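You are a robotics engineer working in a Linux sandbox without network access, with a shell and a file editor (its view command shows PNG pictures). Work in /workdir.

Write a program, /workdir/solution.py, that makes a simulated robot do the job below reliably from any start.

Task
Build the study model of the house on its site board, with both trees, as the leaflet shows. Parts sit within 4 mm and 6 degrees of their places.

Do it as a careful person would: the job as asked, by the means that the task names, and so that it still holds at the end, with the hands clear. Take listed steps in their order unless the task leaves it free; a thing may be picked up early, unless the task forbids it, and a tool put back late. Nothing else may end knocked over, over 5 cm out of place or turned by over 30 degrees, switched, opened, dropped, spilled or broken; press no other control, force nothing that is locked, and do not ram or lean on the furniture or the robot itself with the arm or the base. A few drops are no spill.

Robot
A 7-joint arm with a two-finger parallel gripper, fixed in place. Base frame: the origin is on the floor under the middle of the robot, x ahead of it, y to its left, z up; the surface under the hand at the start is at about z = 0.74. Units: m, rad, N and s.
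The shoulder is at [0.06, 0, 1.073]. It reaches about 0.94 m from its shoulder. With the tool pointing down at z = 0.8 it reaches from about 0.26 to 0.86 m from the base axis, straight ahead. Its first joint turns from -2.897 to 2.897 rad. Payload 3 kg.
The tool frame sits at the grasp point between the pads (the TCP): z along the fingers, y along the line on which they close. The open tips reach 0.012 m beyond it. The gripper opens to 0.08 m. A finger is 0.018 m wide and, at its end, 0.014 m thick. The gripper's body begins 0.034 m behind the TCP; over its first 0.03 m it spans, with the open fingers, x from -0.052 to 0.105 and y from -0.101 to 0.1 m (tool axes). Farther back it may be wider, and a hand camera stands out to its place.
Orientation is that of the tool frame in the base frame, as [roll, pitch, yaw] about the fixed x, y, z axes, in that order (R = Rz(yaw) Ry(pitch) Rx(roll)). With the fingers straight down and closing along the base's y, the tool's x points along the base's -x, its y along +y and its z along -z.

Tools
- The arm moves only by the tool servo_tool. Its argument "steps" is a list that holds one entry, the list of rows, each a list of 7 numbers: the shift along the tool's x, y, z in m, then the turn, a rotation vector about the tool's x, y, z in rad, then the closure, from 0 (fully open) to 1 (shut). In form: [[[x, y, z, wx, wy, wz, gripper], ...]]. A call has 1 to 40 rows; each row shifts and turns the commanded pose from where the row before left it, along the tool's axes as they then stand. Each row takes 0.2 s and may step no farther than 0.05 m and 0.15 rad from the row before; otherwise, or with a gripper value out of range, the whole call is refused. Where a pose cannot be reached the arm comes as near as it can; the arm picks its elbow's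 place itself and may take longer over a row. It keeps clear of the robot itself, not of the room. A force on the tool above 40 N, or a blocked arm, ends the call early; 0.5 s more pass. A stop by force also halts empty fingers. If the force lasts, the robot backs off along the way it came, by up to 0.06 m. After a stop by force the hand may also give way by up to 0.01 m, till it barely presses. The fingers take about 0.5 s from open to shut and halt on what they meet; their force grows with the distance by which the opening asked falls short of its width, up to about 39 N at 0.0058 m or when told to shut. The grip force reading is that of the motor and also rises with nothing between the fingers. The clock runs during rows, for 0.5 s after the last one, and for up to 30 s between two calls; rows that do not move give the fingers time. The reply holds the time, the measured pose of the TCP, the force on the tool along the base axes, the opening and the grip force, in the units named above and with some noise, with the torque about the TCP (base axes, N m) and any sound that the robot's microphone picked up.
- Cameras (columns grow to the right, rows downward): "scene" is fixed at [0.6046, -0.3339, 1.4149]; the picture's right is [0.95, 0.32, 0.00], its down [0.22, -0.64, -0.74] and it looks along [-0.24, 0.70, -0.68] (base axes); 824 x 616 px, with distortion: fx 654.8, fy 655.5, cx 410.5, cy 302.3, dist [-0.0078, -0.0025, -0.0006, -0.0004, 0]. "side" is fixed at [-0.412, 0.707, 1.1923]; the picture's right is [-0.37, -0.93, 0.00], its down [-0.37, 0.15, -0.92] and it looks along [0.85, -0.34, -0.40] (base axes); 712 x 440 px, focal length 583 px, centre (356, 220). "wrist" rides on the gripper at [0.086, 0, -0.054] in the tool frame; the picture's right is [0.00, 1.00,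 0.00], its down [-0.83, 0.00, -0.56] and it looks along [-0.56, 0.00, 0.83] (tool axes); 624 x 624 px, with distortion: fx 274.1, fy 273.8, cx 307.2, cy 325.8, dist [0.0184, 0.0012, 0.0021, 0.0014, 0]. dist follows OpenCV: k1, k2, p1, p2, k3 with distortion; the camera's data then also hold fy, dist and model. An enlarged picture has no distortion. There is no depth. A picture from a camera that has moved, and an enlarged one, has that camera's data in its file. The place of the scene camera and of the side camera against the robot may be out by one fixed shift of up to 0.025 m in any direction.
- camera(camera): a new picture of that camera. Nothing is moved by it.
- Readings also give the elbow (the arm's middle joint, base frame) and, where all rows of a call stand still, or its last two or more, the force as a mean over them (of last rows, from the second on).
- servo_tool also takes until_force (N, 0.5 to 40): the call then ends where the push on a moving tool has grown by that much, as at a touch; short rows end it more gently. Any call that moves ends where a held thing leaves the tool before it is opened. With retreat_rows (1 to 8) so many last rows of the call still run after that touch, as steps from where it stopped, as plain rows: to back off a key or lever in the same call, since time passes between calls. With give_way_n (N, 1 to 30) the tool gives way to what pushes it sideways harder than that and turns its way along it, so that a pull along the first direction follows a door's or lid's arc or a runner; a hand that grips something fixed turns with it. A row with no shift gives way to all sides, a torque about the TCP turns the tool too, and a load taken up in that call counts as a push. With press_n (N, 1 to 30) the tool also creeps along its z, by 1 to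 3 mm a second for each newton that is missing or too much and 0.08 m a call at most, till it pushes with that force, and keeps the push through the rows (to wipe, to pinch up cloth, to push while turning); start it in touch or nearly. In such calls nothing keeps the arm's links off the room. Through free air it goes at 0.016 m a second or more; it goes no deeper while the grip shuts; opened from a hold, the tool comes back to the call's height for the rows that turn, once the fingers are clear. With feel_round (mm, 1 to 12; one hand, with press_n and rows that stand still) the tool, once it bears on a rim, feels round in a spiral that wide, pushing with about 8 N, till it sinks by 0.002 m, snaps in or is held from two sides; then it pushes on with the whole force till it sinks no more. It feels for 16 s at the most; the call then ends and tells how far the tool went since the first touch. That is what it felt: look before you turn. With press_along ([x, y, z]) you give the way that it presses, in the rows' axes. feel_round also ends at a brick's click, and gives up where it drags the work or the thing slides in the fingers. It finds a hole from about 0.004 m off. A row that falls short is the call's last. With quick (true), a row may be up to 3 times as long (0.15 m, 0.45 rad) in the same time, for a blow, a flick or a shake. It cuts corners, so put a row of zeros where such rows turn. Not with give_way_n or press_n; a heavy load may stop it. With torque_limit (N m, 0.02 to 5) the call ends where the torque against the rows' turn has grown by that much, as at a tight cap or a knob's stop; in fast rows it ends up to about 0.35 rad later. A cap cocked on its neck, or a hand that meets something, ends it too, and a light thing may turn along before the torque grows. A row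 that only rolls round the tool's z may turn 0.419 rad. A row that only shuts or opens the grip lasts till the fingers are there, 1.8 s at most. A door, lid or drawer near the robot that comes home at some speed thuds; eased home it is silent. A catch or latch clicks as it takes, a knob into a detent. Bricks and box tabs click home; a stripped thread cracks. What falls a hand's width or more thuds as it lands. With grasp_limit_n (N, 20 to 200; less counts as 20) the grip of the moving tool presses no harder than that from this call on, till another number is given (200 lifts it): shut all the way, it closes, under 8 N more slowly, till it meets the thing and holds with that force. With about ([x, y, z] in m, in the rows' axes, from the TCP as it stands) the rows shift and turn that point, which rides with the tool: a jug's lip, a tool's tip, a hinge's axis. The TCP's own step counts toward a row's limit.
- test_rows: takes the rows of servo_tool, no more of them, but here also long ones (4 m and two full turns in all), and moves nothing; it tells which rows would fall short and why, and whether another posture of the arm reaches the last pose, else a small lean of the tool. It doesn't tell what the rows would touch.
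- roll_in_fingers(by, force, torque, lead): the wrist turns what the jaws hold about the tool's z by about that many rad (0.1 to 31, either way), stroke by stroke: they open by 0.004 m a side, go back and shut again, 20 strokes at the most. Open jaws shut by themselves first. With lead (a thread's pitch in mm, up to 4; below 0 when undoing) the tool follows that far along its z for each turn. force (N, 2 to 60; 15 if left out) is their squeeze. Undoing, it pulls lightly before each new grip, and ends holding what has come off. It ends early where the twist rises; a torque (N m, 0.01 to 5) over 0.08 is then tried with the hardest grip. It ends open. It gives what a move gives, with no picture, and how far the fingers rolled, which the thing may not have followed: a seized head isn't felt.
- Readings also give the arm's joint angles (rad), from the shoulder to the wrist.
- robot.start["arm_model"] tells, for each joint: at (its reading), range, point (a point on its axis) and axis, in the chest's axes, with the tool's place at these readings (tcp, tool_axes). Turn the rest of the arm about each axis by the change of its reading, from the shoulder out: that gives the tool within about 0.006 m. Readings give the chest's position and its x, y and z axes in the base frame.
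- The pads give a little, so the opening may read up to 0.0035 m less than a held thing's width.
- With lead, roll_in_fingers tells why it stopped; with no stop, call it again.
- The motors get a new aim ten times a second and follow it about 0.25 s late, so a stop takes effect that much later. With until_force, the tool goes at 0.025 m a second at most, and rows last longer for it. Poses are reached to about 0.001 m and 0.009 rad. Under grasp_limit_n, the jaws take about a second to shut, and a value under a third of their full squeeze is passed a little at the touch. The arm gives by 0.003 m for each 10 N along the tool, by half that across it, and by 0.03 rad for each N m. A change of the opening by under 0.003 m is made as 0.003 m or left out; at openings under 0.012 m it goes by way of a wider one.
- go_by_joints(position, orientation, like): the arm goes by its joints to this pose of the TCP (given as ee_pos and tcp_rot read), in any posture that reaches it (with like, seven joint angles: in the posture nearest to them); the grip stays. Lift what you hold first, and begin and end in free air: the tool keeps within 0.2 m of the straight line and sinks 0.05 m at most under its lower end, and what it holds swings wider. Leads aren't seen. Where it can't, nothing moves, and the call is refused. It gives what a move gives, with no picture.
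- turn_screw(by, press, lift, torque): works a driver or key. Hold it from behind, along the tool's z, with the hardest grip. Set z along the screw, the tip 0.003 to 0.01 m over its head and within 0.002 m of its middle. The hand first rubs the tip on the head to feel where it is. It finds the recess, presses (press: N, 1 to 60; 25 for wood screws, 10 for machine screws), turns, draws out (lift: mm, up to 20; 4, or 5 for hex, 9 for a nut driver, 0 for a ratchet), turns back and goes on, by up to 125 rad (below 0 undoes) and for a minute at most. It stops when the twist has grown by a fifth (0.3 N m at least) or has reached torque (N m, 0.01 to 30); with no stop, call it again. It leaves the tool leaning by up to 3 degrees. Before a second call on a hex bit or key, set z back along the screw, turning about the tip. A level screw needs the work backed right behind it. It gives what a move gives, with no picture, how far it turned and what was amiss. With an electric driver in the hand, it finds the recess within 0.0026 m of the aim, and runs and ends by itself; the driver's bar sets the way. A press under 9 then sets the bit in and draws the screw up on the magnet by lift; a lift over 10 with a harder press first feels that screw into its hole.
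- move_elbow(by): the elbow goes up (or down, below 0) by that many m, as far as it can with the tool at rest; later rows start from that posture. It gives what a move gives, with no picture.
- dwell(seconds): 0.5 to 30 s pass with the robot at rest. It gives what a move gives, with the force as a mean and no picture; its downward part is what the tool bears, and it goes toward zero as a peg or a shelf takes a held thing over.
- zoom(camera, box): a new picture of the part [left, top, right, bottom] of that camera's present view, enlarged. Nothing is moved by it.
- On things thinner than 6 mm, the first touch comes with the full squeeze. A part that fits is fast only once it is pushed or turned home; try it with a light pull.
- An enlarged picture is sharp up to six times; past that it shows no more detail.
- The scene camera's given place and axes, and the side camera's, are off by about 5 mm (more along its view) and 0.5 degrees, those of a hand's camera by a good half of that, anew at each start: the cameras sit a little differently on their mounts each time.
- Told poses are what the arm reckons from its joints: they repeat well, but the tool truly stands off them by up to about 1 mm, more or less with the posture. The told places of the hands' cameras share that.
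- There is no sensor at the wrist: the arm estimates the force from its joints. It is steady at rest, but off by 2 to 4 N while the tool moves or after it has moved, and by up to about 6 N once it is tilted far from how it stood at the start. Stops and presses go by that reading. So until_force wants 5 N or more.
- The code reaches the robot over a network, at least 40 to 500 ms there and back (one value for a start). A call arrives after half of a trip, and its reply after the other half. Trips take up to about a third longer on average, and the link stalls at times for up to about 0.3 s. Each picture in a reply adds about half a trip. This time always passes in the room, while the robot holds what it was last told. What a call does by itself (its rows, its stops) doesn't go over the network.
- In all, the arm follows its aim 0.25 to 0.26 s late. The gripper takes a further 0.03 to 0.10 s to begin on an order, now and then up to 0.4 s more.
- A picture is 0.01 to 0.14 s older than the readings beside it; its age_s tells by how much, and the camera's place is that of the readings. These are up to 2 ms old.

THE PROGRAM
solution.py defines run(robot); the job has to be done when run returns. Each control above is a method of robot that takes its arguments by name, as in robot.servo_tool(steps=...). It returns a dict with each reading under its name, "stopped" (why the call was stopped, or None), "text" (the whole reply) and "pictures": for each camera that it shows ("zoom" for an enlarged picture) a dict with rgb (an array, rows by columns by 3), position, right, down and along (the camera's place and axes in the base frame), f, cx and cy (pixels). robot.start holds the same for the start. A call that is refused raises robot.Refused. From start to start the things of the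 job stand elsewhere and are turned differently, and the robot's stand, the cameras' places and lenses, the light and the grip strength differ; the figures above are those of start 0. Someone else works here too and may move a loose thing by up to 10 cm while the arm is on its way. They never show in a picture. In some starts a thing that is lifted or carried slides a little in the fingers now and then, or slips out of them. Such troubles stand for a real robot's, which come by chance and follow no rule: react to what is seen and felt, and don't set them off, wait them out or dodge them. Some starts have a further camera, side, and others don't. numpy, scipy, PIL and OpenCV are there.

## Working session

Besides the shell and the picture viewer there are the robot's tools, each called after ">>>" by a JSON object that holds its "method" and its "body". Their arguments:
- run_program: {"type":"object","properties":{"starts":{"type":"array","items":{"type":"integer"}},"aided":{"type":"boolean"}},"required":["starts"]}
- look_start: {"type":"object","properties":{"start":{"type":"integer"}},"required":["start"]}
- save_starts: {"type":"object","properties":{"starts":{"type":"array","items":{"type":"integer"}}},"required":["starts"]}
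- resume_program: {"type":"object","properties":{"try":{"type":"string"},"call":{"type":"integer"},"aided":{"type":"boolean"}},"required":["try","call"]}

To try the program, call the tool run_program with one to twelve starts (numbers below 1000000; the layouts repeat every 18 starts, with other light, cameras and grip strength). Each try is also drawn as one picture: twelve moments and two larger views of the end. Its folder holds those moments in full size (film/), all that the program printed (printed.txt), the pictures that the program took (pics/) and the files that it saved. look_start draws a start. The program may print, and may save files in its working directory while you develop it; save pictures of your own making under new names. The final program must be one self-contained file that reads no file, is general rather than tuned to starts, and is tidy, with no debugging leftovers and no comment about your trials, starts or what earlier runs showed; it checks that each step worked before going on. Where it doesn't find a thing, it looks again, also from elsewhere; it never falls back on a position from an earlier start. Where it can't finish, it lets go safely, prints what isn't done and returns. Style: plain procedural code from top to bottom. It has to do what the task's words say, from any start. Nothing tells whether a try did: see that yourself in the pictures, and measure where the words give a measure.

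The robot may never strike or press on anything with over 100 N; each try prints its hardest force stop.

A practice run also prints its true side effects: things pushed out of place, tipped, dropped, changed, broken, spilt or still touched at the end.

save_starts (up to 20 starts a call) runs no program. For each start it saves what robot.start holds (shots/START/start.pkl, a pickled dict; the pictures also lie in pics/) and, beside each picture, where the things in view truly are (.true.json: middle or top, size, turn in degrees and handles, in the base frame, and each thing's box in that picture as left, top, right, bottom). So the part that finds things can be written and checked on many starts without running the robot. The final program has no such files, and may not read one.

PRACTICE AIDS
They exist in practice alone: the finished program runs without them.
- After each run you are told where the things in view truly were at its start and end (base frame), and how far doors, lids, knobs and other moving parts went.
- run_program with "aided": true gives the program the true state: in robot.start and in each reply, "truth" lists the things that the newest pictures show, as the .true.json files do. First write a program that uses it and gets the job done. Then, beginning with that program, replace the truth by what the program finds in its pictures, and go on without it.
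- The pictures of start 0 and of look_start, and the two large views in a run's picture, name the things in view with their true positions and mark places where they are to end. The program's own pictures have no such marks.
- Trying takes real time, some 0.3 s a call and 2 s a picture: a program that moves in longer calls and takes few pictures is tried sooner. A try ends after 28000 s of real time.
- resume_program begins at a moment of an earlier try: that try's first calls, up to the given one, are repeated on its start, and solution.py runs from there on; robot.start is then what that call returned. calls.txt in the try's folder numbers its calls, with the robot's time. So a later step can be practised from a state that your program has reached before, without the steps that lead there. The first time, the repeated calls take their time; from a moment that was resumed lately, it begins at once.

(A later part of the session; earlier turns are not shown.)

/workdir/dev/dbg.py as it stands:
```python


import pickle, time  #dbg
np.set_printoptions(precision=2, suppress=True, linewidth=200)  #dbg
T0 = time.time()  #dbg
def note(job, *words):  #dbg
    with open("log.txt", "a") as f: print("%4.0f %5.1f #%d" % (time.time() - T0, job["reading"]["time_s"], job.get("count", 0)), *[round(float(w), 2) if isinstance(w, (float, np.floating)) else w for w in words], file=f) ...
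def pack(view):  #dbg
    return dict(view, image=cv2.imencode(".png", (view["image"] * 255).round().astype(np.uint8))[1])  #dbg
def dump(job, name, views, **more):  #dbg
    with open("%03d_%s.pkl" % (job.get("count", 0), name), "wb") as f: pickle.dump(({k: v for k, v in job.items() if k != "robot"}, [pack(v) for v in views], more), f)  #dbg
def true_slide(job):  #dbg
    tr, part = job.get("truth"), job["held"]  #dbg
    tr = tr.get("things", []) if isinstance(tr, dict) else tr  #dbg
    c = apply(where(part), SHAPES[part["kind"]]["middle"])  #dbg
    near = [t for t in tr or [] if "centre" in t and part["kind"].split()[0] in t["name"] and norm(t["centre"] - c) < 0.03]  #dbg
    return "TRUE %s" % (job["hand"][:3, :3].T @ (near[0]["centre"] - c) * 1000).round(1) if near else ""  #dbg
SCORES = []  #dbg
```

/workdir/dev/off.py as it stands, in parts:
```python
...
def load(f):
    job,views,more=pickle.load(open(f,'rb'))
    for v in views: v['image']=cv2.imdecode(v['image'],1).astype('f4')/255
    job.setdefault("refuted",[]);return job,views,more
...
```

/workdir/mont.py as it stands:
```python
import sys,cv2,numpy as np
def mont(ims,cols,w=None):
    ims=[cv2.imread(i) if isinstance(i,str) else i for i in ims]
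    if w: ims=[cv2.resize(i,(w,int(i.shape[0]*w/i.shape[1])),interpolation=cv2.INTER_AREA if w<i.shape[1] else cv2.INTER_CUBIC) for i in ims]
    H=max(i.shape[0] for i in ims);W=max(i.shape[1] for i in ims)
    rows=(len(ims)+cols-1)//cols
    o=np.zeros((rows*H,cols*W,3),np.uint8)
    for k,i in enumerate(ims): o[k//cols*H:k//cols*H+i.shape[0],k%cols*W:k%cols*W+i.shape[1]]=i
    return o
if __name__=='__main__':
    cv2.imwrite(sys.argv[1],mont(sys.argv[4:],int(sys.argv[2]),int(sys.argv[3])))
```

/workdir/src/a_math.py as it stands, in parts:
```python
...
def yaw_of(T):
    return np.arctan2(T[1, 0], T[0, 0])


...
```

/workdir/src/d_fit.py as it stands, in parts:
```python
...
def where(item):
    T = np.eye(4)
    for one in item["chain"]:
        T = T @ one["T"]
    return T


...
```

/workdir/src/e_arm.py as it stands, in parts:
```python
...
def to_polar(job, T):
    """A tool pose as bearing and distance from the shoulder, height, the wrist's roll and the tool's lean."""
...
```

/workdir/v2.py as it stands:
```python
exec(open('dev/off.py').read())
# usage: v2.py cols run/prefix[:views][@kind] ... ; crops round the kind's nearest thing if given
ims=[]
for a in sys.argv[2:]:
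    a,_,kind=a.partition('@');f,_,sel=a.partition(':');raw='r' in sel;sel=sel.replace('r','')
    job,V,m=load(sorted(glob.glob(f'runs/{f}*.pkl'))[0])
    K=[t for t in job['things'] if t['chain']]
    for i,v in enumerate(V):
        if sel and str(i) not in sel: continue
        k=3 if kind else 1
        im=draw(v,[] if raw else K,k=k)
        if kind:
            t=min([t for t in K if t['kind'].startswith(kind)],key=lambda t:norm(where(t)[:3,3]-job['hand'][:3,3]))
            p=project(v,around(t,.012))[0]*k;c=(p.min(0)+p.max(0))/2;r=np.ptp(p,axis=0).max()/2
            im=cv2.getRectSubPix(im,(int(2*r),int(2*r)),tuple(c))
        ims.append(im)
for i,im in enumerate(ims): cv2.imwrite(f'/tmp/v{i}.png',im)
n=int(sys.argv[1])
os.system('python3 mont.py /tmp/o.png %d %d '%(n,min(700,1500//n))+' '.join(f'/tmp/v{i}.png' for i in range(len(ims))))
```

View /tmp/o.png

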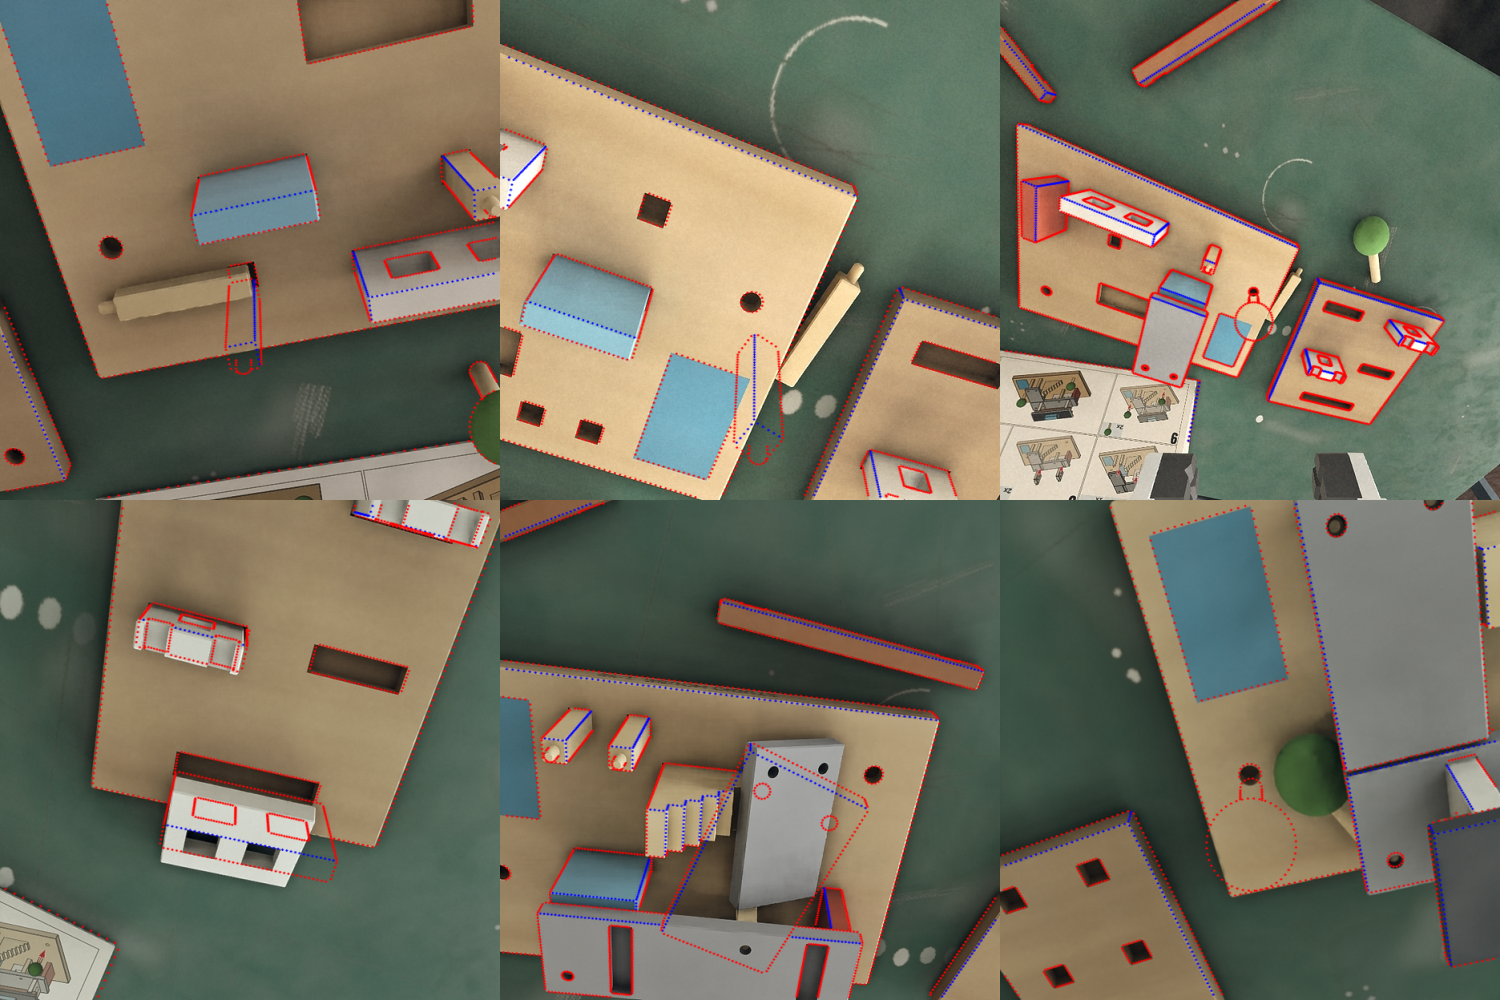

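```bash
cd /workdir; cat > t28.py <<'E'
exec(open('dev/off.py').read())
job,V,m=load(glob.glob('runs/%s*.pkl'%sys.argv[1])[0])
for t in job['things']:
    if t['chain'] and (len(sys.argv)<3 or any(k in t['kind'] for k in sys.argv[2:])): print(t['kind'],t['found'],t['step'],round(t['score'],2),where(t)[:3,3]*1000,where(t)[2,:3],round(np.degrees(yaw_of(where(t)))),to_polar(job,where(t))[:2])
E
python3 t28.py 036_start49/284_skip tree rack stair; ./lg 036_start49 | grep -E "fit tree|follow tree|REVIEW" | cut -c1-150| head; ./lg 036_start49 | awk '{k=substr($1,2)+0; if (k>=160 && k<=199) print}' | cut -c1-170 | uniq | grep -vE "settle|gauge|grip" | head -32
```

```text
wall rack True None 0.93 [215.49 644.92 740.03] [-0.  0.  1.] -42 [1.33 0.66]
column rack True None 0.84 [597.77 261.03 740.03] [0. 0. 1.] -45 [0.45 0.6 ]
staircase True None 0.66 [-45.64 636.86 740.61] [ 0. -0.  1.] 136 [1.74 0.65]
tree False None 0.98 [710.21 338.52 744.44] [-0.84 -0.5   0.22] 59 [0.48 0.73]
tree True 15 0.99 [288.52 495.11 748.12] [ 0. -0.  1.] 133 [1.14 0.55]
#17 fit tree [0.49, 0.32, 0.19] [0.97] [830.2 318.45 740.03] up [-0. 0. 1.]
#17 fit tree [0.32, 0.19, 0.19] [0.99] [717.39 98.93 740.03] up [0. 0. 1.]
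#245 follow tree 0.98 [-0.15 -0.15 0.23 -0.21 -0.92 0.14]
#251 fit tree [0.73, 0.71, 0.66] [0.98 0.97 0.04] [710.21 338.52 744.44] up [-0.84 -0.5 0.22]
#254 follow tree 0.98 [-0.19 -0.18 -0.07 0.06 -0.6 0.45]
#264 fit tree [0.4, 0.4, 0.4] [0.52 0.48 0.26] [288.28 539.34 752.24] up [-0.1 0.99 0.01]
#264 fit tree [0.08] [0. 0.] [204.03 661.59 740.03] up [-0. -0. 1.]
#270 fit tree [0.7, 0.62, 0.6] [0.99 0.98 0.27] [152.6 548.95 744.8 ] up [0.87 0.45 0.21]
#273 follow tree 0.98 [-0.34 0.18 -0.62 -0.76 0.21 -0.11]
#160 confirm 6 0.87 rival 0.96 1.26 [0.02 -0.23 -11.78]
#162 confirm 6 0.96 rival 0.96 1.05 [0.15 -0.19 -10.73]
#162 === step 7 staircase 1
#162 hold staircase 1 1 1.18 at [-2.97 -0. 49.13] w 26.0 pick [0.61 -0.35 -0. -0. ] put [0.57 1.66 -0. 0. ]
#165 follow staircase 0.99 [0.53 -0.38 0.44 0.21 1.4 2.13]
#165 closed 25.2 42.0 [-0.7, -0.3, 0.3] [-0.42 -0.06 0.01 -1.8 1.4 2.55]
#165 hold staircase 1 1 0.32 at [-3.39 0. 49.13] w 26.0 pick [0.61 -0.35 0. 0. ] put [0.57 1.66 -0. 0. ]
#166 FORCED DROP staircase [429.9 439.7 863.9]
#166 STOP dropped [0.4299, 0.4397, 0.8639] [0.2, 0.0, 0.7] 0.0
#166 SETBACK the staircase slipped out of the fingers
#166 === step 7 staircase 2
#166 HOME [1.87 -0.56 -0.89 2.51 -0.49 1.06 -0.21] [0.78 -0.35 0.14 2.52 0.06 0.96 -0.64]
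#172 fit staircase [0.36, 0.36, 0.35] [0.61 0.6 0.55] [473.53 630.2 779.59] up [0.81 0.44 -0.38]
#172 fit staircase [0.26, 0.26, 0.25] [0.44 0.41 0.39] [465.49 580.95 740.03] up [0. 0. 1.]
#178 fit staircase [0.38, 0.37, 0.36] [0.61 0.6 0.58] [425.07 440.48 747.66] up [-0. 0.05 1. ]
#178 fit staircase [0.26, 0.24, 0.23] [0. 0. 0.] [631.05 754.93 740.03] up [0. 0. 1.]
#184 fit staircase [0.37, 0.37, 0.36] [0.66 0.64 0.64] [428.1 439.55 747.13] up [-0.08 0.01 1. ]
#184 LOCATED staircase True [426.32 441.88 785.12] tilt 4.42 TRUE [([0.431, 0.449, 0.792], 13)]
#184 hold staircase 3 1 1.33 at [-2.97 0. 49.13] w 26.0 pick [0.57 -1.48 -0.01 0.08] put [0.57 -1.48 0. -0. ]
#187 follow staircase 0.62 [-1.27 -0.9 0.55 -1.5 1.43 16.93]
#187 STOP stopped in row 2: the force on the tool changed by as much as was asked; the commanded pose now lies on the row's line, as far along as the tool got [0.4291, 0.
#187 SETBACK the arm was stopped (stopped in row 2: the force on the tool changed by as much as was asked; the commanded pose now lies on the row's line, as far along as 
#187 === step 7 staircase 3
#187 hold staircase 3 1 1.34 at [-2.97 0. 49.13] w 26.0 pick [0.57 -1.5 -0.01 0.08] put [0.57 -1.48 0. -0. ]
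#190 follow staircase 0.63 [-0.68 -0.1 -0.18 0.08 -0.15 -0.38]
#190 STOP stopped in row 2: the force on the tool changed by as much as was asked; the commanded pose now lies on the row's line, as far along as the tool got [0.4299, 0.
#190 SETBACK the arm was stopped (stopped in row 2: the force on the tool changed by as much as was asked; the commanded pose now lies on the row's line, as far along as 
#190 === step 7 staircase 4
#190 hold staircase 3 1 1.34 at [-2.97 0. 49.13] w 26.0 pick [0.57 -1.5 -0.01 0.08] put [0.57 -1.48 0. -0. ]
#193 follow staircase 0.66 [-0.51 -0.95 -0.78 0.89 -0.05 -11.9 ]
#193 STOP stopped in row 2: the force on the tool changed by as much as was asked; the commanded pose now lies on the row's line, as far along as the tool got [0.4309, 0.
#193 SETBACK the arm was stopped (stopped in row 2: the force on the tool changed by as much as was asked; the commanded pose now lies on the row's line, as far along as 
```

```bash
cd /workdir; ./lg 036_start53 | awk '{k=substr($1,2)+0; if (k>=40 && k<=130) print}' | cut -c1-150 | uniq | grep -vE "settle|gauge|grip|closed|short" | head -70
```

```text
#41 BLOCKED 15.94 left 12.04 4.0:0.8,-0.3,3.9 F-1
#44 hold blue wall 1 2 0.15 at [0.44 0.11 62.04] w 12.0 pick [0.64 0.48 0. 0. ] put [0.51 -1.89 0. 0. ]
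#48 lower 15.73 left 0.33 4.0:0.2,-0.2,4.1 F0 6.3:-0.2,-0.2,6.5 F1 8.6:0.0,-0.1,8.0 F0 10.9:0.1,-0.2,10.9 F0 13.2:0.0,-0.3,13.3 F-1 15.4:-0.1,-0.7,14.
#50 confirm 0 0.97 rival 0.96 1.32 [-0.27 0.24 -0.28]
#52 confirm 0 0.98 rival 0.96 0.73 [0. 0.12 -1.3 ]
#52 === step 1 red wall 1
#52 hold red wall 1 1 0.0 at [-0. 0. 62.] w 12.0 pick [0.54 -0.99 -0. 0. ] put [0.51 -0.03 0. 0. ]
#55 follow red wall 0.99 [0.94 -0.4 -0.31 0.39 1.3 -1.23]
#55 hold red wall 1 2 0.17 at [0.36 0. 62.18] w 12.0 pick [0.54 -0.99 0. 0. ] put [0.51 -3.17 -0. 0. ]
#56 FORCED DROP red wall [571. 4. 864.5]
#56 STOP dropped [0.571, 0.004, 0.8645] [-2.6, 0.0, 1.8] 0.0
#56 SETBACK the red wall slipped out of the fingers
#56 === step 1 red wall 2
#62 fit red wall [0.7, 0.67, 0.67] [0.89 0.89 0.89] [671.12 -76.59 759.56] up [0.63 -0.77 0. ]
#62 LOCATED red wall True [671.24 -44.59 759.7 ] tilt 90.25 TRUE [([0.671, -0.043, 0.76], 90)]
#62 NO HOLD red wall (2, 1616) 0 0
#62 hold red wall 144 1 13.91 at [-4. 8. 32.] w 64.0 pick [0.6 -3.21 0. 0.69] put [0.63 -3.21 -0. -0. ]
#62 ASIDE red wall
#64 follow notched wall 0.48 [3.36 -1.68 0.06 -0.12 0.05 4.97]
#64 REVIEW notched wall 0.37 0.47
#64 follow notched wall 0.48 [3.36 -1.68 0.06 -0.12 0.05 4.97]
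#64 fit notched wall [] [0.06 0. 0. ] [538.02 238.82 746.02] up [0. 0. 1.]
#64 fit notched wall [0.5, 0.42, 0.41] [0. 0. 0.] [685.41 20.13 740.02] up [0. 0. 1.]
#65 follow red wall 0.97 [0.8 -0.54 0.18 -1.16 -1.96 -0.26]
#65 hold red wall 1 4 9.97 at [-4.12 7.8 32. ] w 64.0 pick [0.6 -3.21 0. 0.69] put [0.63 -3.21 -0. 0. ]
#66 lower 3.8 left -0.1 3.8:-0.3,-0.4,3.9 F4 4.8:-0.3,-0.5,3.9 F5 5.8:-0.5,-0.7,3.9 F7
#67 follow red wall 0.99 [0.45 0.17 0.28 0.79 -0.29 0.12]
#67 === step 1 red wall 3
#67 HOME [-2.42 0.55 2.27 2.51 -0.47 1.05 -0.23] [-0.2 -0.35 -0.01 2.52 -0. 0.97 -0.6 ]
#67 hold red wall 36 38 11.21 at [0. 10.89 64.47] w 48.0 pick [0.63 1.45 -0. 0.79] put [0.51 1.56 0. -0.79]
#67 hold red wall 7 1 8.57 at [0. 11.15 58.56] w 48.0 pick [0.63 1.46 -0. 0.79] put [0.74 0.53 -0. -0.79]
#67 ASIDE red wall
#70 follow red wall 0.29 [7.47 -0.01 1.12 -0.11 39.8 -0.05]
#70 SETBACK the red wall is not where it was seen
#70 === step 1 red wall 4
#76 fit red wall [0.82, 0.81, 0.77] [0.99 0.99 0.99] [544.93 482. 745.99] up [0.01 -1. 0. ]
#76 LOCATED red wall True [569.04 460.96 746.07] tilt 89.85 TRUE [([0.568, 0.461, 0.746], 90)]
#76 NO HOLD red wall (2, 1664) 25 50
#76 hold red wall 3 5 11.25 at [0. -8. 32.] w 48.0 pick [0.69 -1.69 -0.01 0. ] put [0.36 0.89 -0. -0. ]
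#76 ASIDE red wall
#79 follow red wall 0.99 [0.02 0.2 0.38 -2.22 -0.78 1.58]
#79 hold red wall 1 10 9.89 at [-0. -8.4 31.98] w 48.0 pick [0.69 -1.69 -0.01 -0. ] put [0.36 -2.26 -0. 0. ]
#80 lower 4.52 left -0.38 4.0:0.0,0.1,4.0 F2 5.3:0.0,0.0,4.9 F1 6.5:-0.1,0.1,4.9 F4
#81 follow red wall 0.99 [-0.02 0.38 0.41 1.25 -1.59 -0.76]
#81 === step 1 red wall 5
#81 hold red wall 32 44 9.46 at [-0. -11.58 56.95] w 48.0 pick [0.37 0.83 0. 0.92] put [0.51 1.56 0. -0.65]
#81 hold red wall 5 2 8.37 at [-0. -11.15 58.56] w 48.0 pick [0.37 0.83 0. 0.78] put [0.63 -1.66 0. -0.79]
#81 ASIDE red wall
#84 follow red wall 0.98 [0.53 0.49 0.03 1.35 1.2 -0.05]
#84 hold red wall 1 14 2.59 at [0. -10.88 58.59] w 48.0 pick [0.37 0.83 0.01 0.78] put [0.63 -1.66 0. -0.79]
#85 lower 3.5 left 0.1 3.5:0.1,0.3,2.9 F2 4.5:0.0,0.4,3.4 F4 5.5:0.2,0.3,3.4 F8
#86 follow red wall 0.98 [-0.1 0.12 0.33 1.34 -1.14 3.31]
#86 === step 1 red wall 6
#86 HOME [-2.46 0.52 2.3 2.51 -0.45 1.04 -0.25] [-0.2 -0.35 0. 2.52 -0.01 0.96 -0.59]
#86 hold red wall 1 1 0.01 at [-0. 0. 62.] w 12.0 pick [0.63 -0.07 -0. -0. ] put [0.51 -0.03 0. 0. ]
#89 follow red wall 0.99 [-0.34 0.07 -0.47 -0.36 1.43 2.22]
#89 hold red wall 1 2 0.16 at [-0.21 0. 61.72] w 12.0 pick [0.63 -0.07 0. 0. ] put [0.51 -3.17 -0. -0. ]
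#93 lower 14.6 left 0.1 4.0:-0.1,0.4,3.7 F1 6.1:-0.5,0.0,5.6 F1 8.2:-0.4,0.0,7.3 F1 10.3:-0.5,-0.5,10.0 F2 12.4:-0.3,-0.2,12.4 F3 14.5:-0.4,-0.1,14.5 
#95 confirm 1 0.95 rival 0.92 1.33 [0.17 -0.02 -1.6 ]
#97 confirm 1 0.93 rival 0.93 0.36 [0.27 -0.08 0.6 ]
#97 === step 2 window wall 1
#97 hold window wall 1 1 0.0 at [-0. 0. 62.] w 12.0 pick [0.58 -1.11 -0. 0. ] put [0.54 1.42 0. -0. ]
#100 follow window wall 0.99 [0.64 -0.58 -0.26 0.28 1.84 0.95]
#100 hold window wall 1 2 0.19 at [-0.03 0. 61.83] w 12.0 pick [0.58 -1.11 -0. -0. ] put [0.54 -1.72 -0. -0. ]
#100 FORCED DROP window wall [604.1 189.2 901.7]
#100 STOP dropped [0.6041, 0.1892, 0.9017] [-0.6, -2.4, -0.3] 0.0
#100 SETBACK the window wall slipped out of the fingers
#100 === step 2 window wall 2
#106 fit window wall [0.65, 0.64, 0.63] [0.04 0. 0. ] [589.45 -56.62 751.21] up [0. -0.03 1. ]
#106 fit window wall [] [0. 0. 0.] [465.18 206.07 746.02] up [0. 0. 1.]
```

```bash
cd /workdir; cat t17.py; ./lg 036_start53 | grep -E "LOCATED (window|stair|terr)" | cut -c1-200; ls runs/036_start53/*lost* | sed 's/.*\///' | tr '\n' ' '; python3 v2.py 3 036_start53/106_lost:13r 036_start49/172_lost:13r 036_start49/251_lost:13
```

```text
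exec(open('dev/off.py').read())
ims=[]
for a in sys.argv[1:]:
  for f in sorted(glob.glob(f'runs/{a}*lost.pkl')):
    job,V,m=load(f);kind=m['kind'];t=[t for t in job['things'] if t['kind']==kind and not t['found']][0];t0=time.time();print(f)
    middle=m.get('middle',np.array([.25,.404,.77]));G=search_freely(job,kind,V,middle,m.get('radius',.11));t1=time.time()
    best_fit(job,t,V,m.get('guesses',[])+G,ANYHOW);print('    %.0f+%.0fs'%(t1-t0,time.time()-t1),'centre',apply(where(t),SHAPES[kind]['middle'])*1000,[(x['centre'],x['tilt']) for x in job.get('truth') or [] if kind.split()[0] in x['name'] and norm(x['centre'][:2]-middle[:2])<.12])
    for v in V[1:4:2]:
        e=evidence(v,*backdrop(dict(job,things=[x for x in job['things'] if x is not t]),v),int(SHAPES[kind]['skin'][0,6]))
        p=project(v,middle+m.get('radius',.11)*ring(8))[0];c=tuple((p.min(0)+p.max(0))/2);r=int(np.ptp(p,axis=0).max())
        ims+=[cv2.getRectSubPix(x,(r,r),c) for x in (draw(v,[t] if t['chain'] else [],known(job)+[t]),(np.dstack([e[...,0],e[...,0],e[...,1]*.5+e[...,0]*.5])*255).astype('u1'))]
for i,im in enumerate(ims): cv2.imwrite(f'/tmp/v{i}.png',im)
os.system('python3 mont.py /tmp/o.png 4 370 '+' '.join(f'/tmp/v{i}.png' for i in range(len(ims))))
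#130 LOCATED window wall False [604.05 189.18 871.87] tilt 0.14 TRUE []
#362 LOCATED staircase False [493.17 -78.43 827.51] tilt 0.1 TRUE [([0.493, -0.138, 0.791], 90)]
#391 LOCATED terrace slab True [484.72 -25.32 764.1 ] tilt 179.45 TRUE [([0.484, -0.024, 0.764], 180)]
029_lost.pkl 062_lost.pkl 076_lost.pkl 106_lost.pkl 112_lost.pkl 118_lost.pkl 124_lost.pkl 130_lost.pkl 143_lost.pkl 149_lost.pkl 155_lost.pkl 161_lost.pkl 170_lost.pkl 176_lost.pkl 193_lost.pkl 219_lost.pkl 262_lost.pkl 276_lost.pkl 338_lost.pkl 344_lost.pkl 350_lost.pkl 356_lost.pkl 362_lost.pkl 371_lost.pkl 391_lost.pkl 412_lost.pkl 
```

View /tmp/o.png

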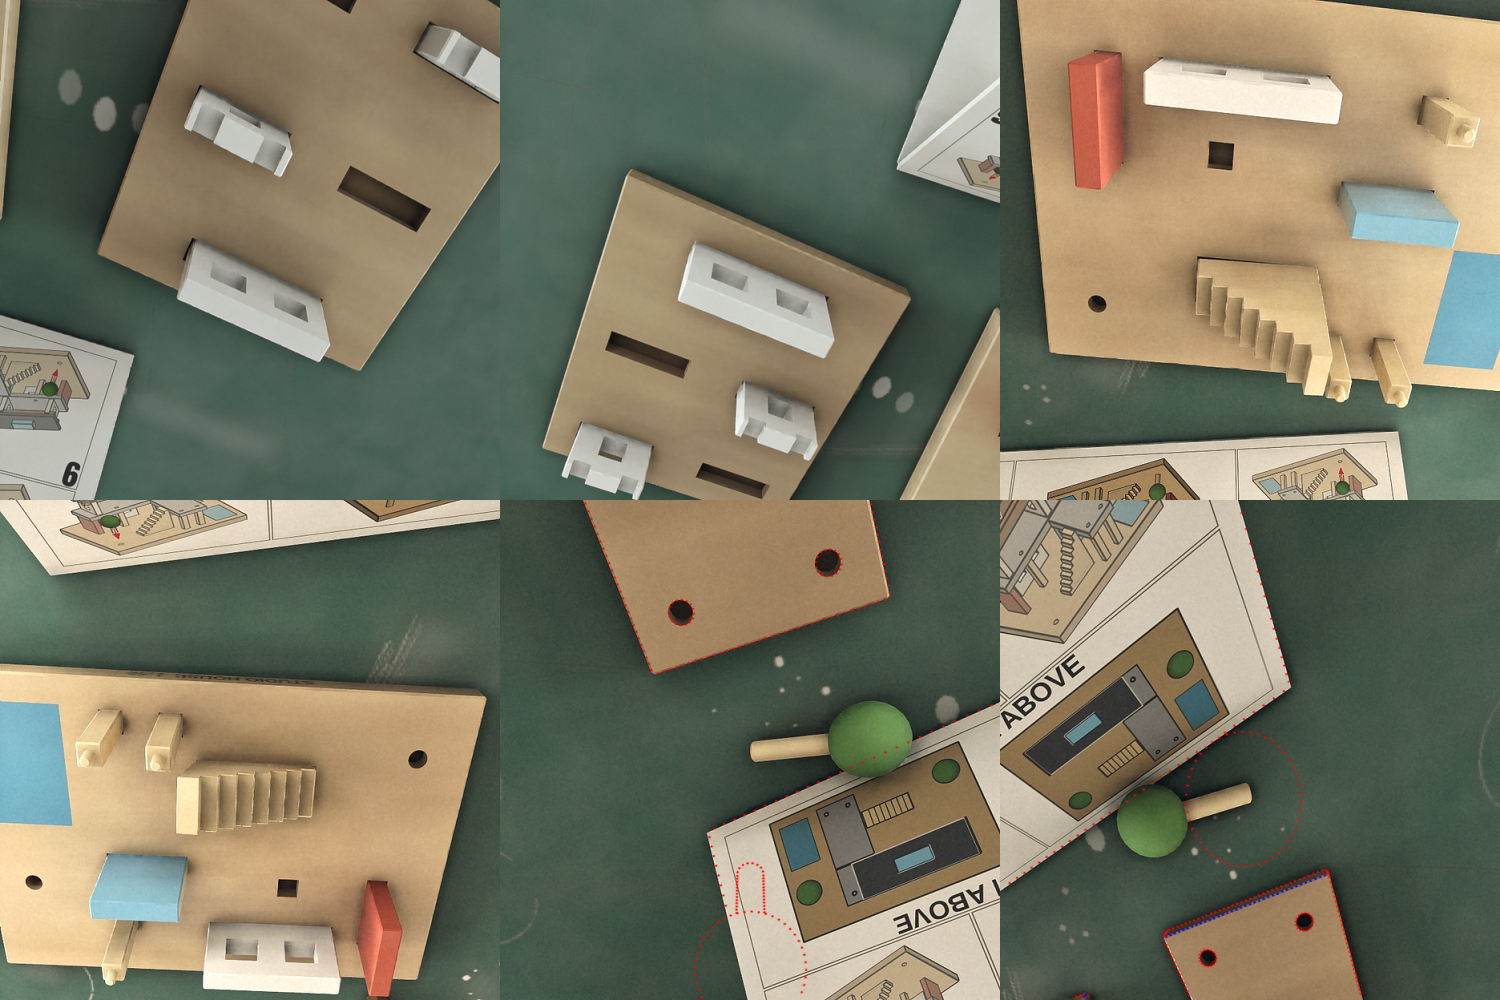

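```bash
cd /workdir; python3 t28.py 036_start53/106_lost wall;  python3 v2.py 3 036_start53/106_lost:13 036_start53/338_lost:013r 036_start53/391_lost:1; ./lg 036_start53 | awk '{k=substr($1,2)+0; if (k>=332 && k<=402) print}' | cut -c1-190 | uniq | grep -vE "settle|gauge|grip|closed|short|confirm" | head -50
```

```text
wall rack True None 0.72 [534.21 196.82 740.02] [0. 0. 1.] 83 [0.39 0.51]
blue wall True 0 0.98 [ 548.53 -139.02  748.02] [ 0. -0.  1.] -88 [-0.28  0.51]
red wall True 1 0.99 [571.7    3.9  748.02] [-0. -0.  1.] 2 [0.01 0.51]
window wall False None 0.87 [603.99 189.13 839.87] [-0.  0.  1.] 83 [0.33 0.58]
notched wall False None 0.0 [529.03 155.2  746.02] [ 0. -0.  1.] 83 [0.32 0.49]
notched wall True None 0.86 [469.8  247.05 746.02] [-0.  0.  1.] 83 [0.54 0.48]
#332 FORCED DROP staircase [493.1 -74.6 838.8]
#332 STOP dropped [0.4931, -0.0746, 0.8388] [-1.2, 0.7, 0.7] 0.0
#332 SETBACK the staircase slipped out of the fingers
#332 === step 7 staircase 2
#338 fit staircase [0.28, 0.28, 0.27] [0.64 0.62 0.54] [493.26 -146.21 759.03] up [-0.02 -0.03 1. ]
#338 fit staircase [0.16, 0.14, 0.13] [0. 0. 0.] [490.96 -159.32 740.02] up [0. 0. 1.]
#344 fit staircase [0.39, 0.37, 0.37] [0.45 0.44 0.41] [735.25 -16.06 832.99] up [-0.57 0.66 0.49]
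#344 fit staircase [0.3, 0.29, 0.26] [0.31 0.29 0. ] [694.05 78.88 740.02] up [0. 0. 1.]
#350 fit staircase [0.35, 0.34, 0.34] [0.45 0.44 0.43] [685.96 103.79 771.94] up [0.57 -0.62 -0.54]
#350 fit staircase [0.28, 0.27, 0.26] [0.4 0.38 0. ] [699.56 100.27 740.02] up [0. -0. 1.]
#356 fit staircase [0.25, 0.24, 0.23] [0.55 0.5 0.49] [494.87 -79.46 822.93] up [0.12 -0.05 -0.99]
#356 fit staircase [0.17, 0.15, 0.15] [0.28 0.27 0.25] [708.22 -189.21 740.02] up [-0. 0. 1.]
#362 fit staircase [0.38, 0.37, 0.36] [0.58 0.57 0.55] [494.85 -79.82 747.12] up [0.03 0.04 1. ]
#362 fit staircase [0.3, 0.27, 0.26] [0.33 0. 0. ] [697.19 92.78 740.02] up [-0. -0. 1.]
#362 LOCATED staircase False [493.17 -78.43 827.51] tilt 0.1 TRUE [([0.493, -0.138, 0.791], 90)]
#362 SETBACK a staircase was not found
#362 === step 8 long slab 1
#362 HOME [1.93 0.61 -2.2 2.5 0.55 1.1 -1.04] [-0.19 -0.35 -0.02 2.52 -0.01 0.96 -0.59]
#362 hold long slab 6 1 1.24 at [0.43 0. 14. ] w 56.0 pick [0.52 0.65 -0. -0. ] put [0.52 1.38 0. 0. ]
#365 follow long slab 1.0 [-0.69 -0.42 -0.32 0.46 0.58 0.53]
#365 FORCED DROP long slab [397.6 -399.3 833.2]
#365 STOP dropped [0.3976, -0.3993, 0.8332] [0.1, -0.4, 0.1] 0.0
#365 SETBACK the long slab slipped out of the fingers
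#365 === step 8 long slab 2
#371 fit long slab [0.81, 0.8, 0.79] [0.86 0.78 0.78] [396.58 -398.83 740.24] up [0. -0. 1.]
#371 follow beam 0.94 [-0.48 2.04 -0.07 -0.15 0.11 2.94]
#371 LOCATED long slab True [396.59 -398.82 746.24] tilt 0.17 TRUE [([0.397, -0.397, 0.746], 0)]
#371 hold long slab 12 1 1.53 at [0.43 0. 14. ] w 56.0 pick [0.52 0.65 0. -0. ] put [0.52 1.38 0. 0. ]
#373 follow column rack 0.93 [-0.58 -0.69 -0.58 1.15 -0.95 0.85]
#374 follow long slab 1.0 [-0.87 0.94 -0.73 1.48 2.26 0.37]
#374 hold long slab 1 1 0.21 at [0.78 -0. 14.5 ] w 56.0 pick [0.52 0.65 0. -0. ] put [0.52 1.38 0. -0. ]
#378 lower 15.06 left -0.14 4.0:0.0,-0.1,4.3 F2 6.2:0.1,-0.1,6.6 F2 8.4:0.2,0.0,8.6 F1 10.5:0.2,-0.2,10.3 F1 12.7:0.0,-0.4,13.0 F2 14.9:0.0,-0.5,14.8 F2 17.1:-0.4,-0.5,15.2 F7
#382 === step 9 terrace slab 1
#382 hold terrace slab 1 1 1.31 at [0. 0.31 14. ] w 56.0 pick [0.39 -0.67 -0. -0. ] put [0.46 -0.35 -0. 0. ]
#384 follow notched wall 0.88 [1.9 -0.09 -0.46 0.53 -0.17 7.73]
#385 follow terrace slab 0.98 [-0. 2.01 -0.3 -0.85 0.33 3.12]
#385 hold terrace slab 1 1 0.29 at [0. 0.11 13.77] w 56.0 pick [0.39 -0.66 -0. 0. ] put [0.46 -0.35 -0. 0. ]
#385 FORCED DROP terrace slab [502.8 -76.7 865.4]
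#385 STOP dropped [0.5028, -0.0767, 0.8654] [0.2, 0.2, 0.2] 0.0
#385 SETBACK the terrace slab slipped out of the fingers
#385 === step 9 terrace slab 2
#391 fit terrace slab [0.67, 0.66, 0.66] [0.95 0.94 0.94] [484.73 -25.38 770.09] up [0.01 0. -1. ]
#391 LOCATED terrace slab True [484.72 -25.32 764.1 ] tilt 179.45 TRUE [([0.484, -0.024, 0.764], 180)]
#391 NO HOLD terrace slab (1, 1144) 0 0
#391 hold terrace slab 397 1 22.98 at [0. -20.03 -4.01] w 56.0 pick [0.41 -0.56 -0.01 -0. ] put [0.63 -1.67 -0. -0. ]
#391 ASIDE terrace slab
#394 follow terrace slab 0.98 [0.83 1.26 1. -0.47 -2.88 -1.25]
#394 STOP stopped in row 2: the force on the tool changed by as much as was asked; the commanded pose now lies on the row's line, as far along as the tool got [0.469, -0.0331, 0.79] [-0.5, 1
#394 SETBACK the arm was stopped (stopped in row 2: the force on the tool changed by as much as was asked; the commanded pose now lies on the row's line, as far along as the tool got)
#394 === step 9 terrace slab 3
```

View /tmp/o.png

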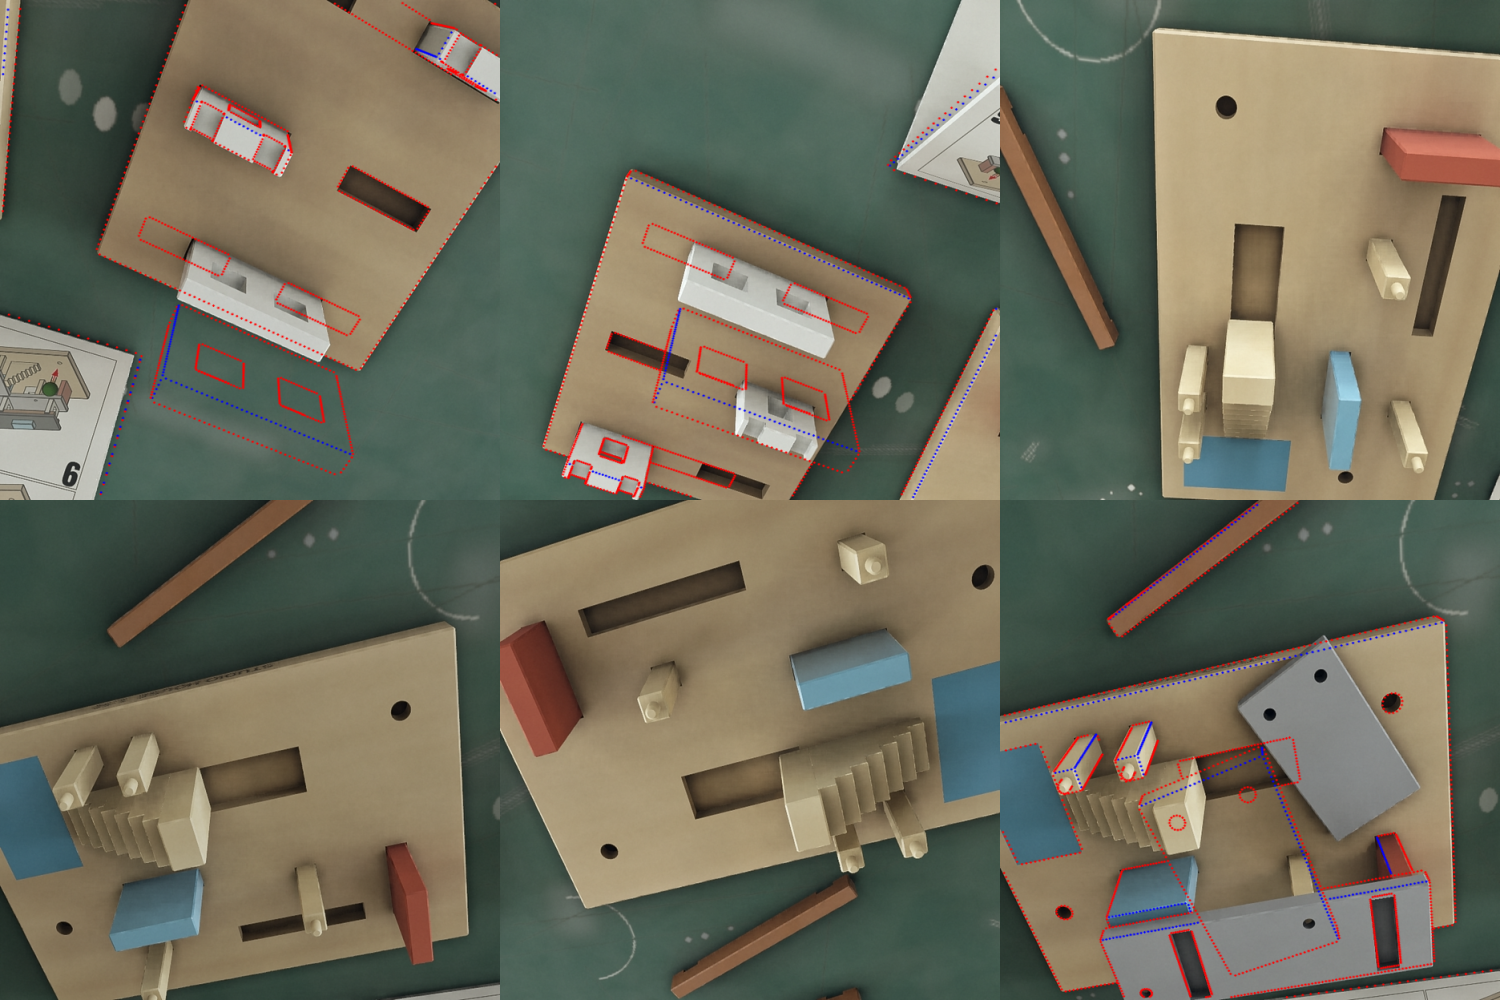

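```bash
cd /workdir; ./lg 036_start52 | grep -E "FORCED DROP roof|hold roof|LOCATED roof" | cut -c1-160;  ./lg 036_start50 | grep -E "FORCED DROP tree|hold tree|LOCATED tree" | cut -c1-160; ./lg 036_start52 | awk '{k=substr($1,2)+0; if (k>=345) print}' | cut -c1-170 | uniq | grep -vE "settle|gauge|grip|closed|confirm|lower|follow|HOME|fit" | head -40; python3 - <<'E'
exec(open('dev/off.py').read())
for f in ('036_start52/345','036_start50/444'):
    job,V,m=load(glob.glob('runs/%s_skip.pkl'%f)[0]); print(cv2.boxPoints(cv2.minAreaRect(job['top'].astype('f4'))).tolist())
E
```

```text
#313 hold roof 1 1 1.29 at [-0. 0. 18.3] w 56.0 pick [0.53 0.67 -0. 0. ] put [0.57 -1.5 -0. 0. ]
#316 FORCED DROP roof [590.6 -40.6 857.3]
#345 LOCATED roof False [590.56 -40.56 856.47] tilt 0.31 TRUE []
#372 hold tree 112 19 0.79 at [0.62 0.36 63.45] w 36.0 pick [0.67 -2.98 0. -0.13] put [0.58 -1.29 -0. -0.13]
#378 hold tree 1 19 0.68 at [0.32 0.12 63.77] w 36.0 pick [0.64 -1.42 -0. -0.13] put [0.58 -1.82 -0.01 -0.13]
#379 FORCED DROP tree [558.1 298.7 839.1]
#397 LOCATED tree True [557.51 298.26 786.35] tilt 0.38 TRUE []
#397 hold tree 36 2 0.06 at [0. -0. 63.5] w 36.0 pick [0.58 -1.71 0.01 0. ] put [0.58 -1.82 -0. -0. ]
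#403 hold tree 1 20 0.43 at [-0.72 0.04 63.47] w 36.0 pick [0.52 1.12 0. 0. ] put [0.58 -1.81 0. -0. ]
#411 hold tree 3 3 0.0 at [-0. -0. 63.5] w 36.0 pick [0.72 -0.82 -0. -0. ] put [0.48 0.96 0. 0. ]
#414 FORCED DROP tree [774.9 69.8 904.8]
#444 LOCATED tree False [775.21 70.14 878.99] tilt 0.09 TRUE []
#345 LOCATED roof False [590.56 -40.56 856.47] tilt 0.31 TRUE []
#345 SETBACK a roof was not found
#345 === step 15 tree 1
#345 hold tree 2 2 0.0 at [-0. 0. 63.5] w 36.0 pick [0.71 -3.03 0. -0. ] put [0.57 -1.75 -0. 0. ]
#348 FORCED DROP tree [739.7 185.8 838.6]
#348 STOP dropped [0.7397, 0.1858, 0.8386] [-2.0, 0.2, -1.5] 0.0
#348 SETBACK the tree slipped out of the fingers
#348 === step 15 tree 2
#354 LOCATED tree True [742.46 184.81 777.82] tilt 0.44 TRUE []
#354 hold tree 1 1 0.02 at [-0. 0. 63.5] w 36.0 pick [0.71 -1.47 -0. -0.01] put [0.57 -1.75 -0. 0. ]
#360 hold tree 1 19 0.13 at [1.15 -0.03 63.42] w 36.0 pick [0.64 0.48 -0.01 -0. ] put [0.57 -2.02 -0.01 -0.01]
#368 === step 16 tree 1
#368 hold tree 34 34 0.0 at [-0. -0. 63.5] w 36.0 pick [0.7 -2.93 0. 0. ] put [0.48 1.3 0. 0. ]
#374 hold tree 1 19 0.1 at [0.05 -0.1 64.42] w 36.0 pick [0.64 -0.79 -0. -0. ] put [0.48 1.3 0.01 0.01]
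#375 FORCED DROP tree [303. 420.9 879. ]
#375 STOP dropped [0.303, 0.4209, 0.879] [-1.4, -0.2, -1.8] 0.0
#375 SETBACK the tree slipped out of the fingers
#375 === step 16 tree 2
#381 LOCATED tree True [321.2 404.79 783.21] tilt 47.94 TRUE []
#381 hold tree 152 3 3.65 at [-3.23 0.87 62.36] w 36.0 pick [0.48 1.13 -0.5 0.04] put [0.48 -0.01 0. -0.65]
#384 SETBACK the fingers missed the tree
#384 === step 16 tree 3
#384 hold tree 154 3 3.72 at [-3.23 0.87 62.36] w 36.0 pick [0.48 1.14 -0.5 0.04] put [0.48 -0.01 0. -0.65]
#387 SETBACK the tree is not where it was seen
#387 === step 16 tree 4
#393 REVIEW notched wall 0.22 0.27
#393 LOCATED tree True [241.53 415.76 752.83] tilt 77.52 TRUE []
#417 REVIEW beam 0.35 0.21
#417 LOCATED notched wall True [752.54 403.56 759.19] tilt 132.29 TRUE []
#417 hold beam 8 1 0.28 at [0. 0. 14.] w 10.0 pick [0.59 -1.46 0. -0. ] put [0.62 -3.05 -0. 0. ]
#417 ASIDE beam
#420 short: 10 row 3, 4, 5, 6, 7, 8, 9, 10 (row 3: joint 1 at its end (1 is at the shoulder); short by 0.055 m and 0.157 rad; another posture of the arm reaches the last 
#420 short: 10 row 3, 4, 5, 6, 7, 8, 9, 10 (row 3: joint 1 at its end (1 is at the shoulder); short by 0.053 m and 0.175 rad; another posture of the arm reaches the last 
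#420 short: 10 row 3, 4, 5, 6, 7, 8, 9, 10 (row 3: joint 1 at its end (1 is at the shoulder); short by 0.052 m and 0.087 rad; another posture of the arm reaches the last 
#420 short: 10 row 3, 4, 5, 6, 7, 8, 9, 10 (row 3: joint 1 at its end (1 is at the shoulder); short by 0.056 m and 0.279 rad; another posture of the arm reaches the last 
#420 short: 10 row 3, 4, 5, 6, 7, 8, 9, 10 (row 3: joint 1 at its end (1 is at the shoulder); short by 0.056 m and 0.087 rad; another posture of the arm reaches the last 
#420 short: 10 row 3, 4, 5, 6, 7, 8, 9, 10 (row 3: joint 1 at its end (1 is at the shoulder); short by 0.056 m and 0.244 rad; another posture of the arm reaches the last 
#420 hold beam 1 28 0.29 at [-0.64 0. 14.09] w 10.0 pick [0.59 -1.46 -0. -0. ] put [0.53 0.92 0. -0. ]
#422 === step 10 notched wall 3
#422 NO HOLD notched wall (2, 627) 0 0
[[-0.20010000467300415, 0.695099949836731], [0.649899959564209, -0.15490004420280457], [1.1424000263214111, 0.3375999927520752], [0.292400062084198, 1.187600016593933]]
[[-0.20739994943141937, 0.702299952507019], [0.6425998210906982, -0.14769995212554932], [1.1350998878479004, 0.3447999954223633], [0.2851001024246216, 1.1947999000549316]]
```

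```bash
cd /workdir; ./lg 036_start52 | awk '{k=substr($1,2)+0; if (k>=381 && k<=417) print}' | cut -c1-150 | uniq | grep -E "follow|fit|REVIEW|closed" | head -40; python3 v2.py 3 036_start52/393_review:013
```

```text
#381 fit tree [0.35, 0.32, 0.32] [0.99 0.98 0.7 ] [299.67 422.93 757.82] up [-0.42 0.61 0.67]
#384 follow tree 0.98 [0.57 0.28 -0.48 0.39 -1.35 -1.19]
#384 closed 0.0 34.5 [-0.4, 0.7, -0.7] [-0.06 0.11 0.53 -1.23 -1.02 -0.12]
#387 follow tree 0.4 [0.32 -0.75 0.79 -1.86 2.55 2.8 ]
#393 fit tree [0.66, 0.58, 0.57] [0.99 0.99 0.04] [239.09 452.7 744.64] up [0.88 0.43 0.22]
#393 follow long slab 0.61 [0.04 0.53 0.4 1.55 0.62 -28.49]
#393 follow notched wall 0.42 [-0.13 -0.33 -0.59 1.26 -0.35 -25.57]
#393 REVIEW notched wall 0.22 0.27
#393 follow notched wall 0.42 [-0.13 -0.33 -0.59 1.26 -0.35 -25.57]
#393 fit notched wall [] [0.15 0.14 0.05] [215.22 661.05 746.01] up [-0. 0. 1.]
#393 fit notched wall [0.26, 0.24, 0.22] [0. 0. 0.] [371.36 433.38 740.01] up [0. 0. 1.]
#399 fit notched wall [0.46, 0.44, 0.44] [0.35 0.3 0.3 ] [394.49 476.13 817.4 ] up [0.06 -0.02 1. ]
#399 fit notched wall [] [0.04 0. 0. ] [259.68 590.21 746.01] up [-0. 0. 1.]
#399 fit notched wall [0.28, 0.26, 0.25] [0. 0. 0.] [326.15 361.72 740.01] up [-0. 0. 1.]
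#405 fit notched wall [0.59, 0.53, 0.53] [0.51 0.51 0.49] [602. 564.04 762.49] up [-0.97 -0.24 0.04]
#405 fit notched wall [] [0.12 0.11 0.07] [154.46 623.5 746.01] up [-0. 0. 1.]
#405 fit notched wall [0.37, 0.36, 0.33] [0.41 0.41 0.39] [577.42 589.87 746.01] up [0. -0. 1.]
#411 fit notched wall [0.5, 0.48, 0.46] [0.2 0.2 0.2] [392.05 474.02 817.32] up [-0.05 -0.02 1. ]
#411 fit notched wall [] [0.14 0.13 0.11] [154.05 624. 746.01] up [-0. 0. 1.]
#411 fit notched wall [0.25, 0.24, 0.23] [0.45 0.45 0.43] [972.06 463.16 746.01] up [0. 0. 1.]
#417 fit notched wall [0.42, 0.41, 0.41] [0.71 0.71 0.7 ] [741.17 388.04 776.69] up [0.08 0.74 -0.67]
#417 follow beam 0.94 [1.71 4.98 0.06 0.73 0.16 -46.09]
#417 REVIEW beam 0.35 0.21
#417 follow beam 0.94 [1.71 4.98 0.06 0.73 0.16 -46.09]
```

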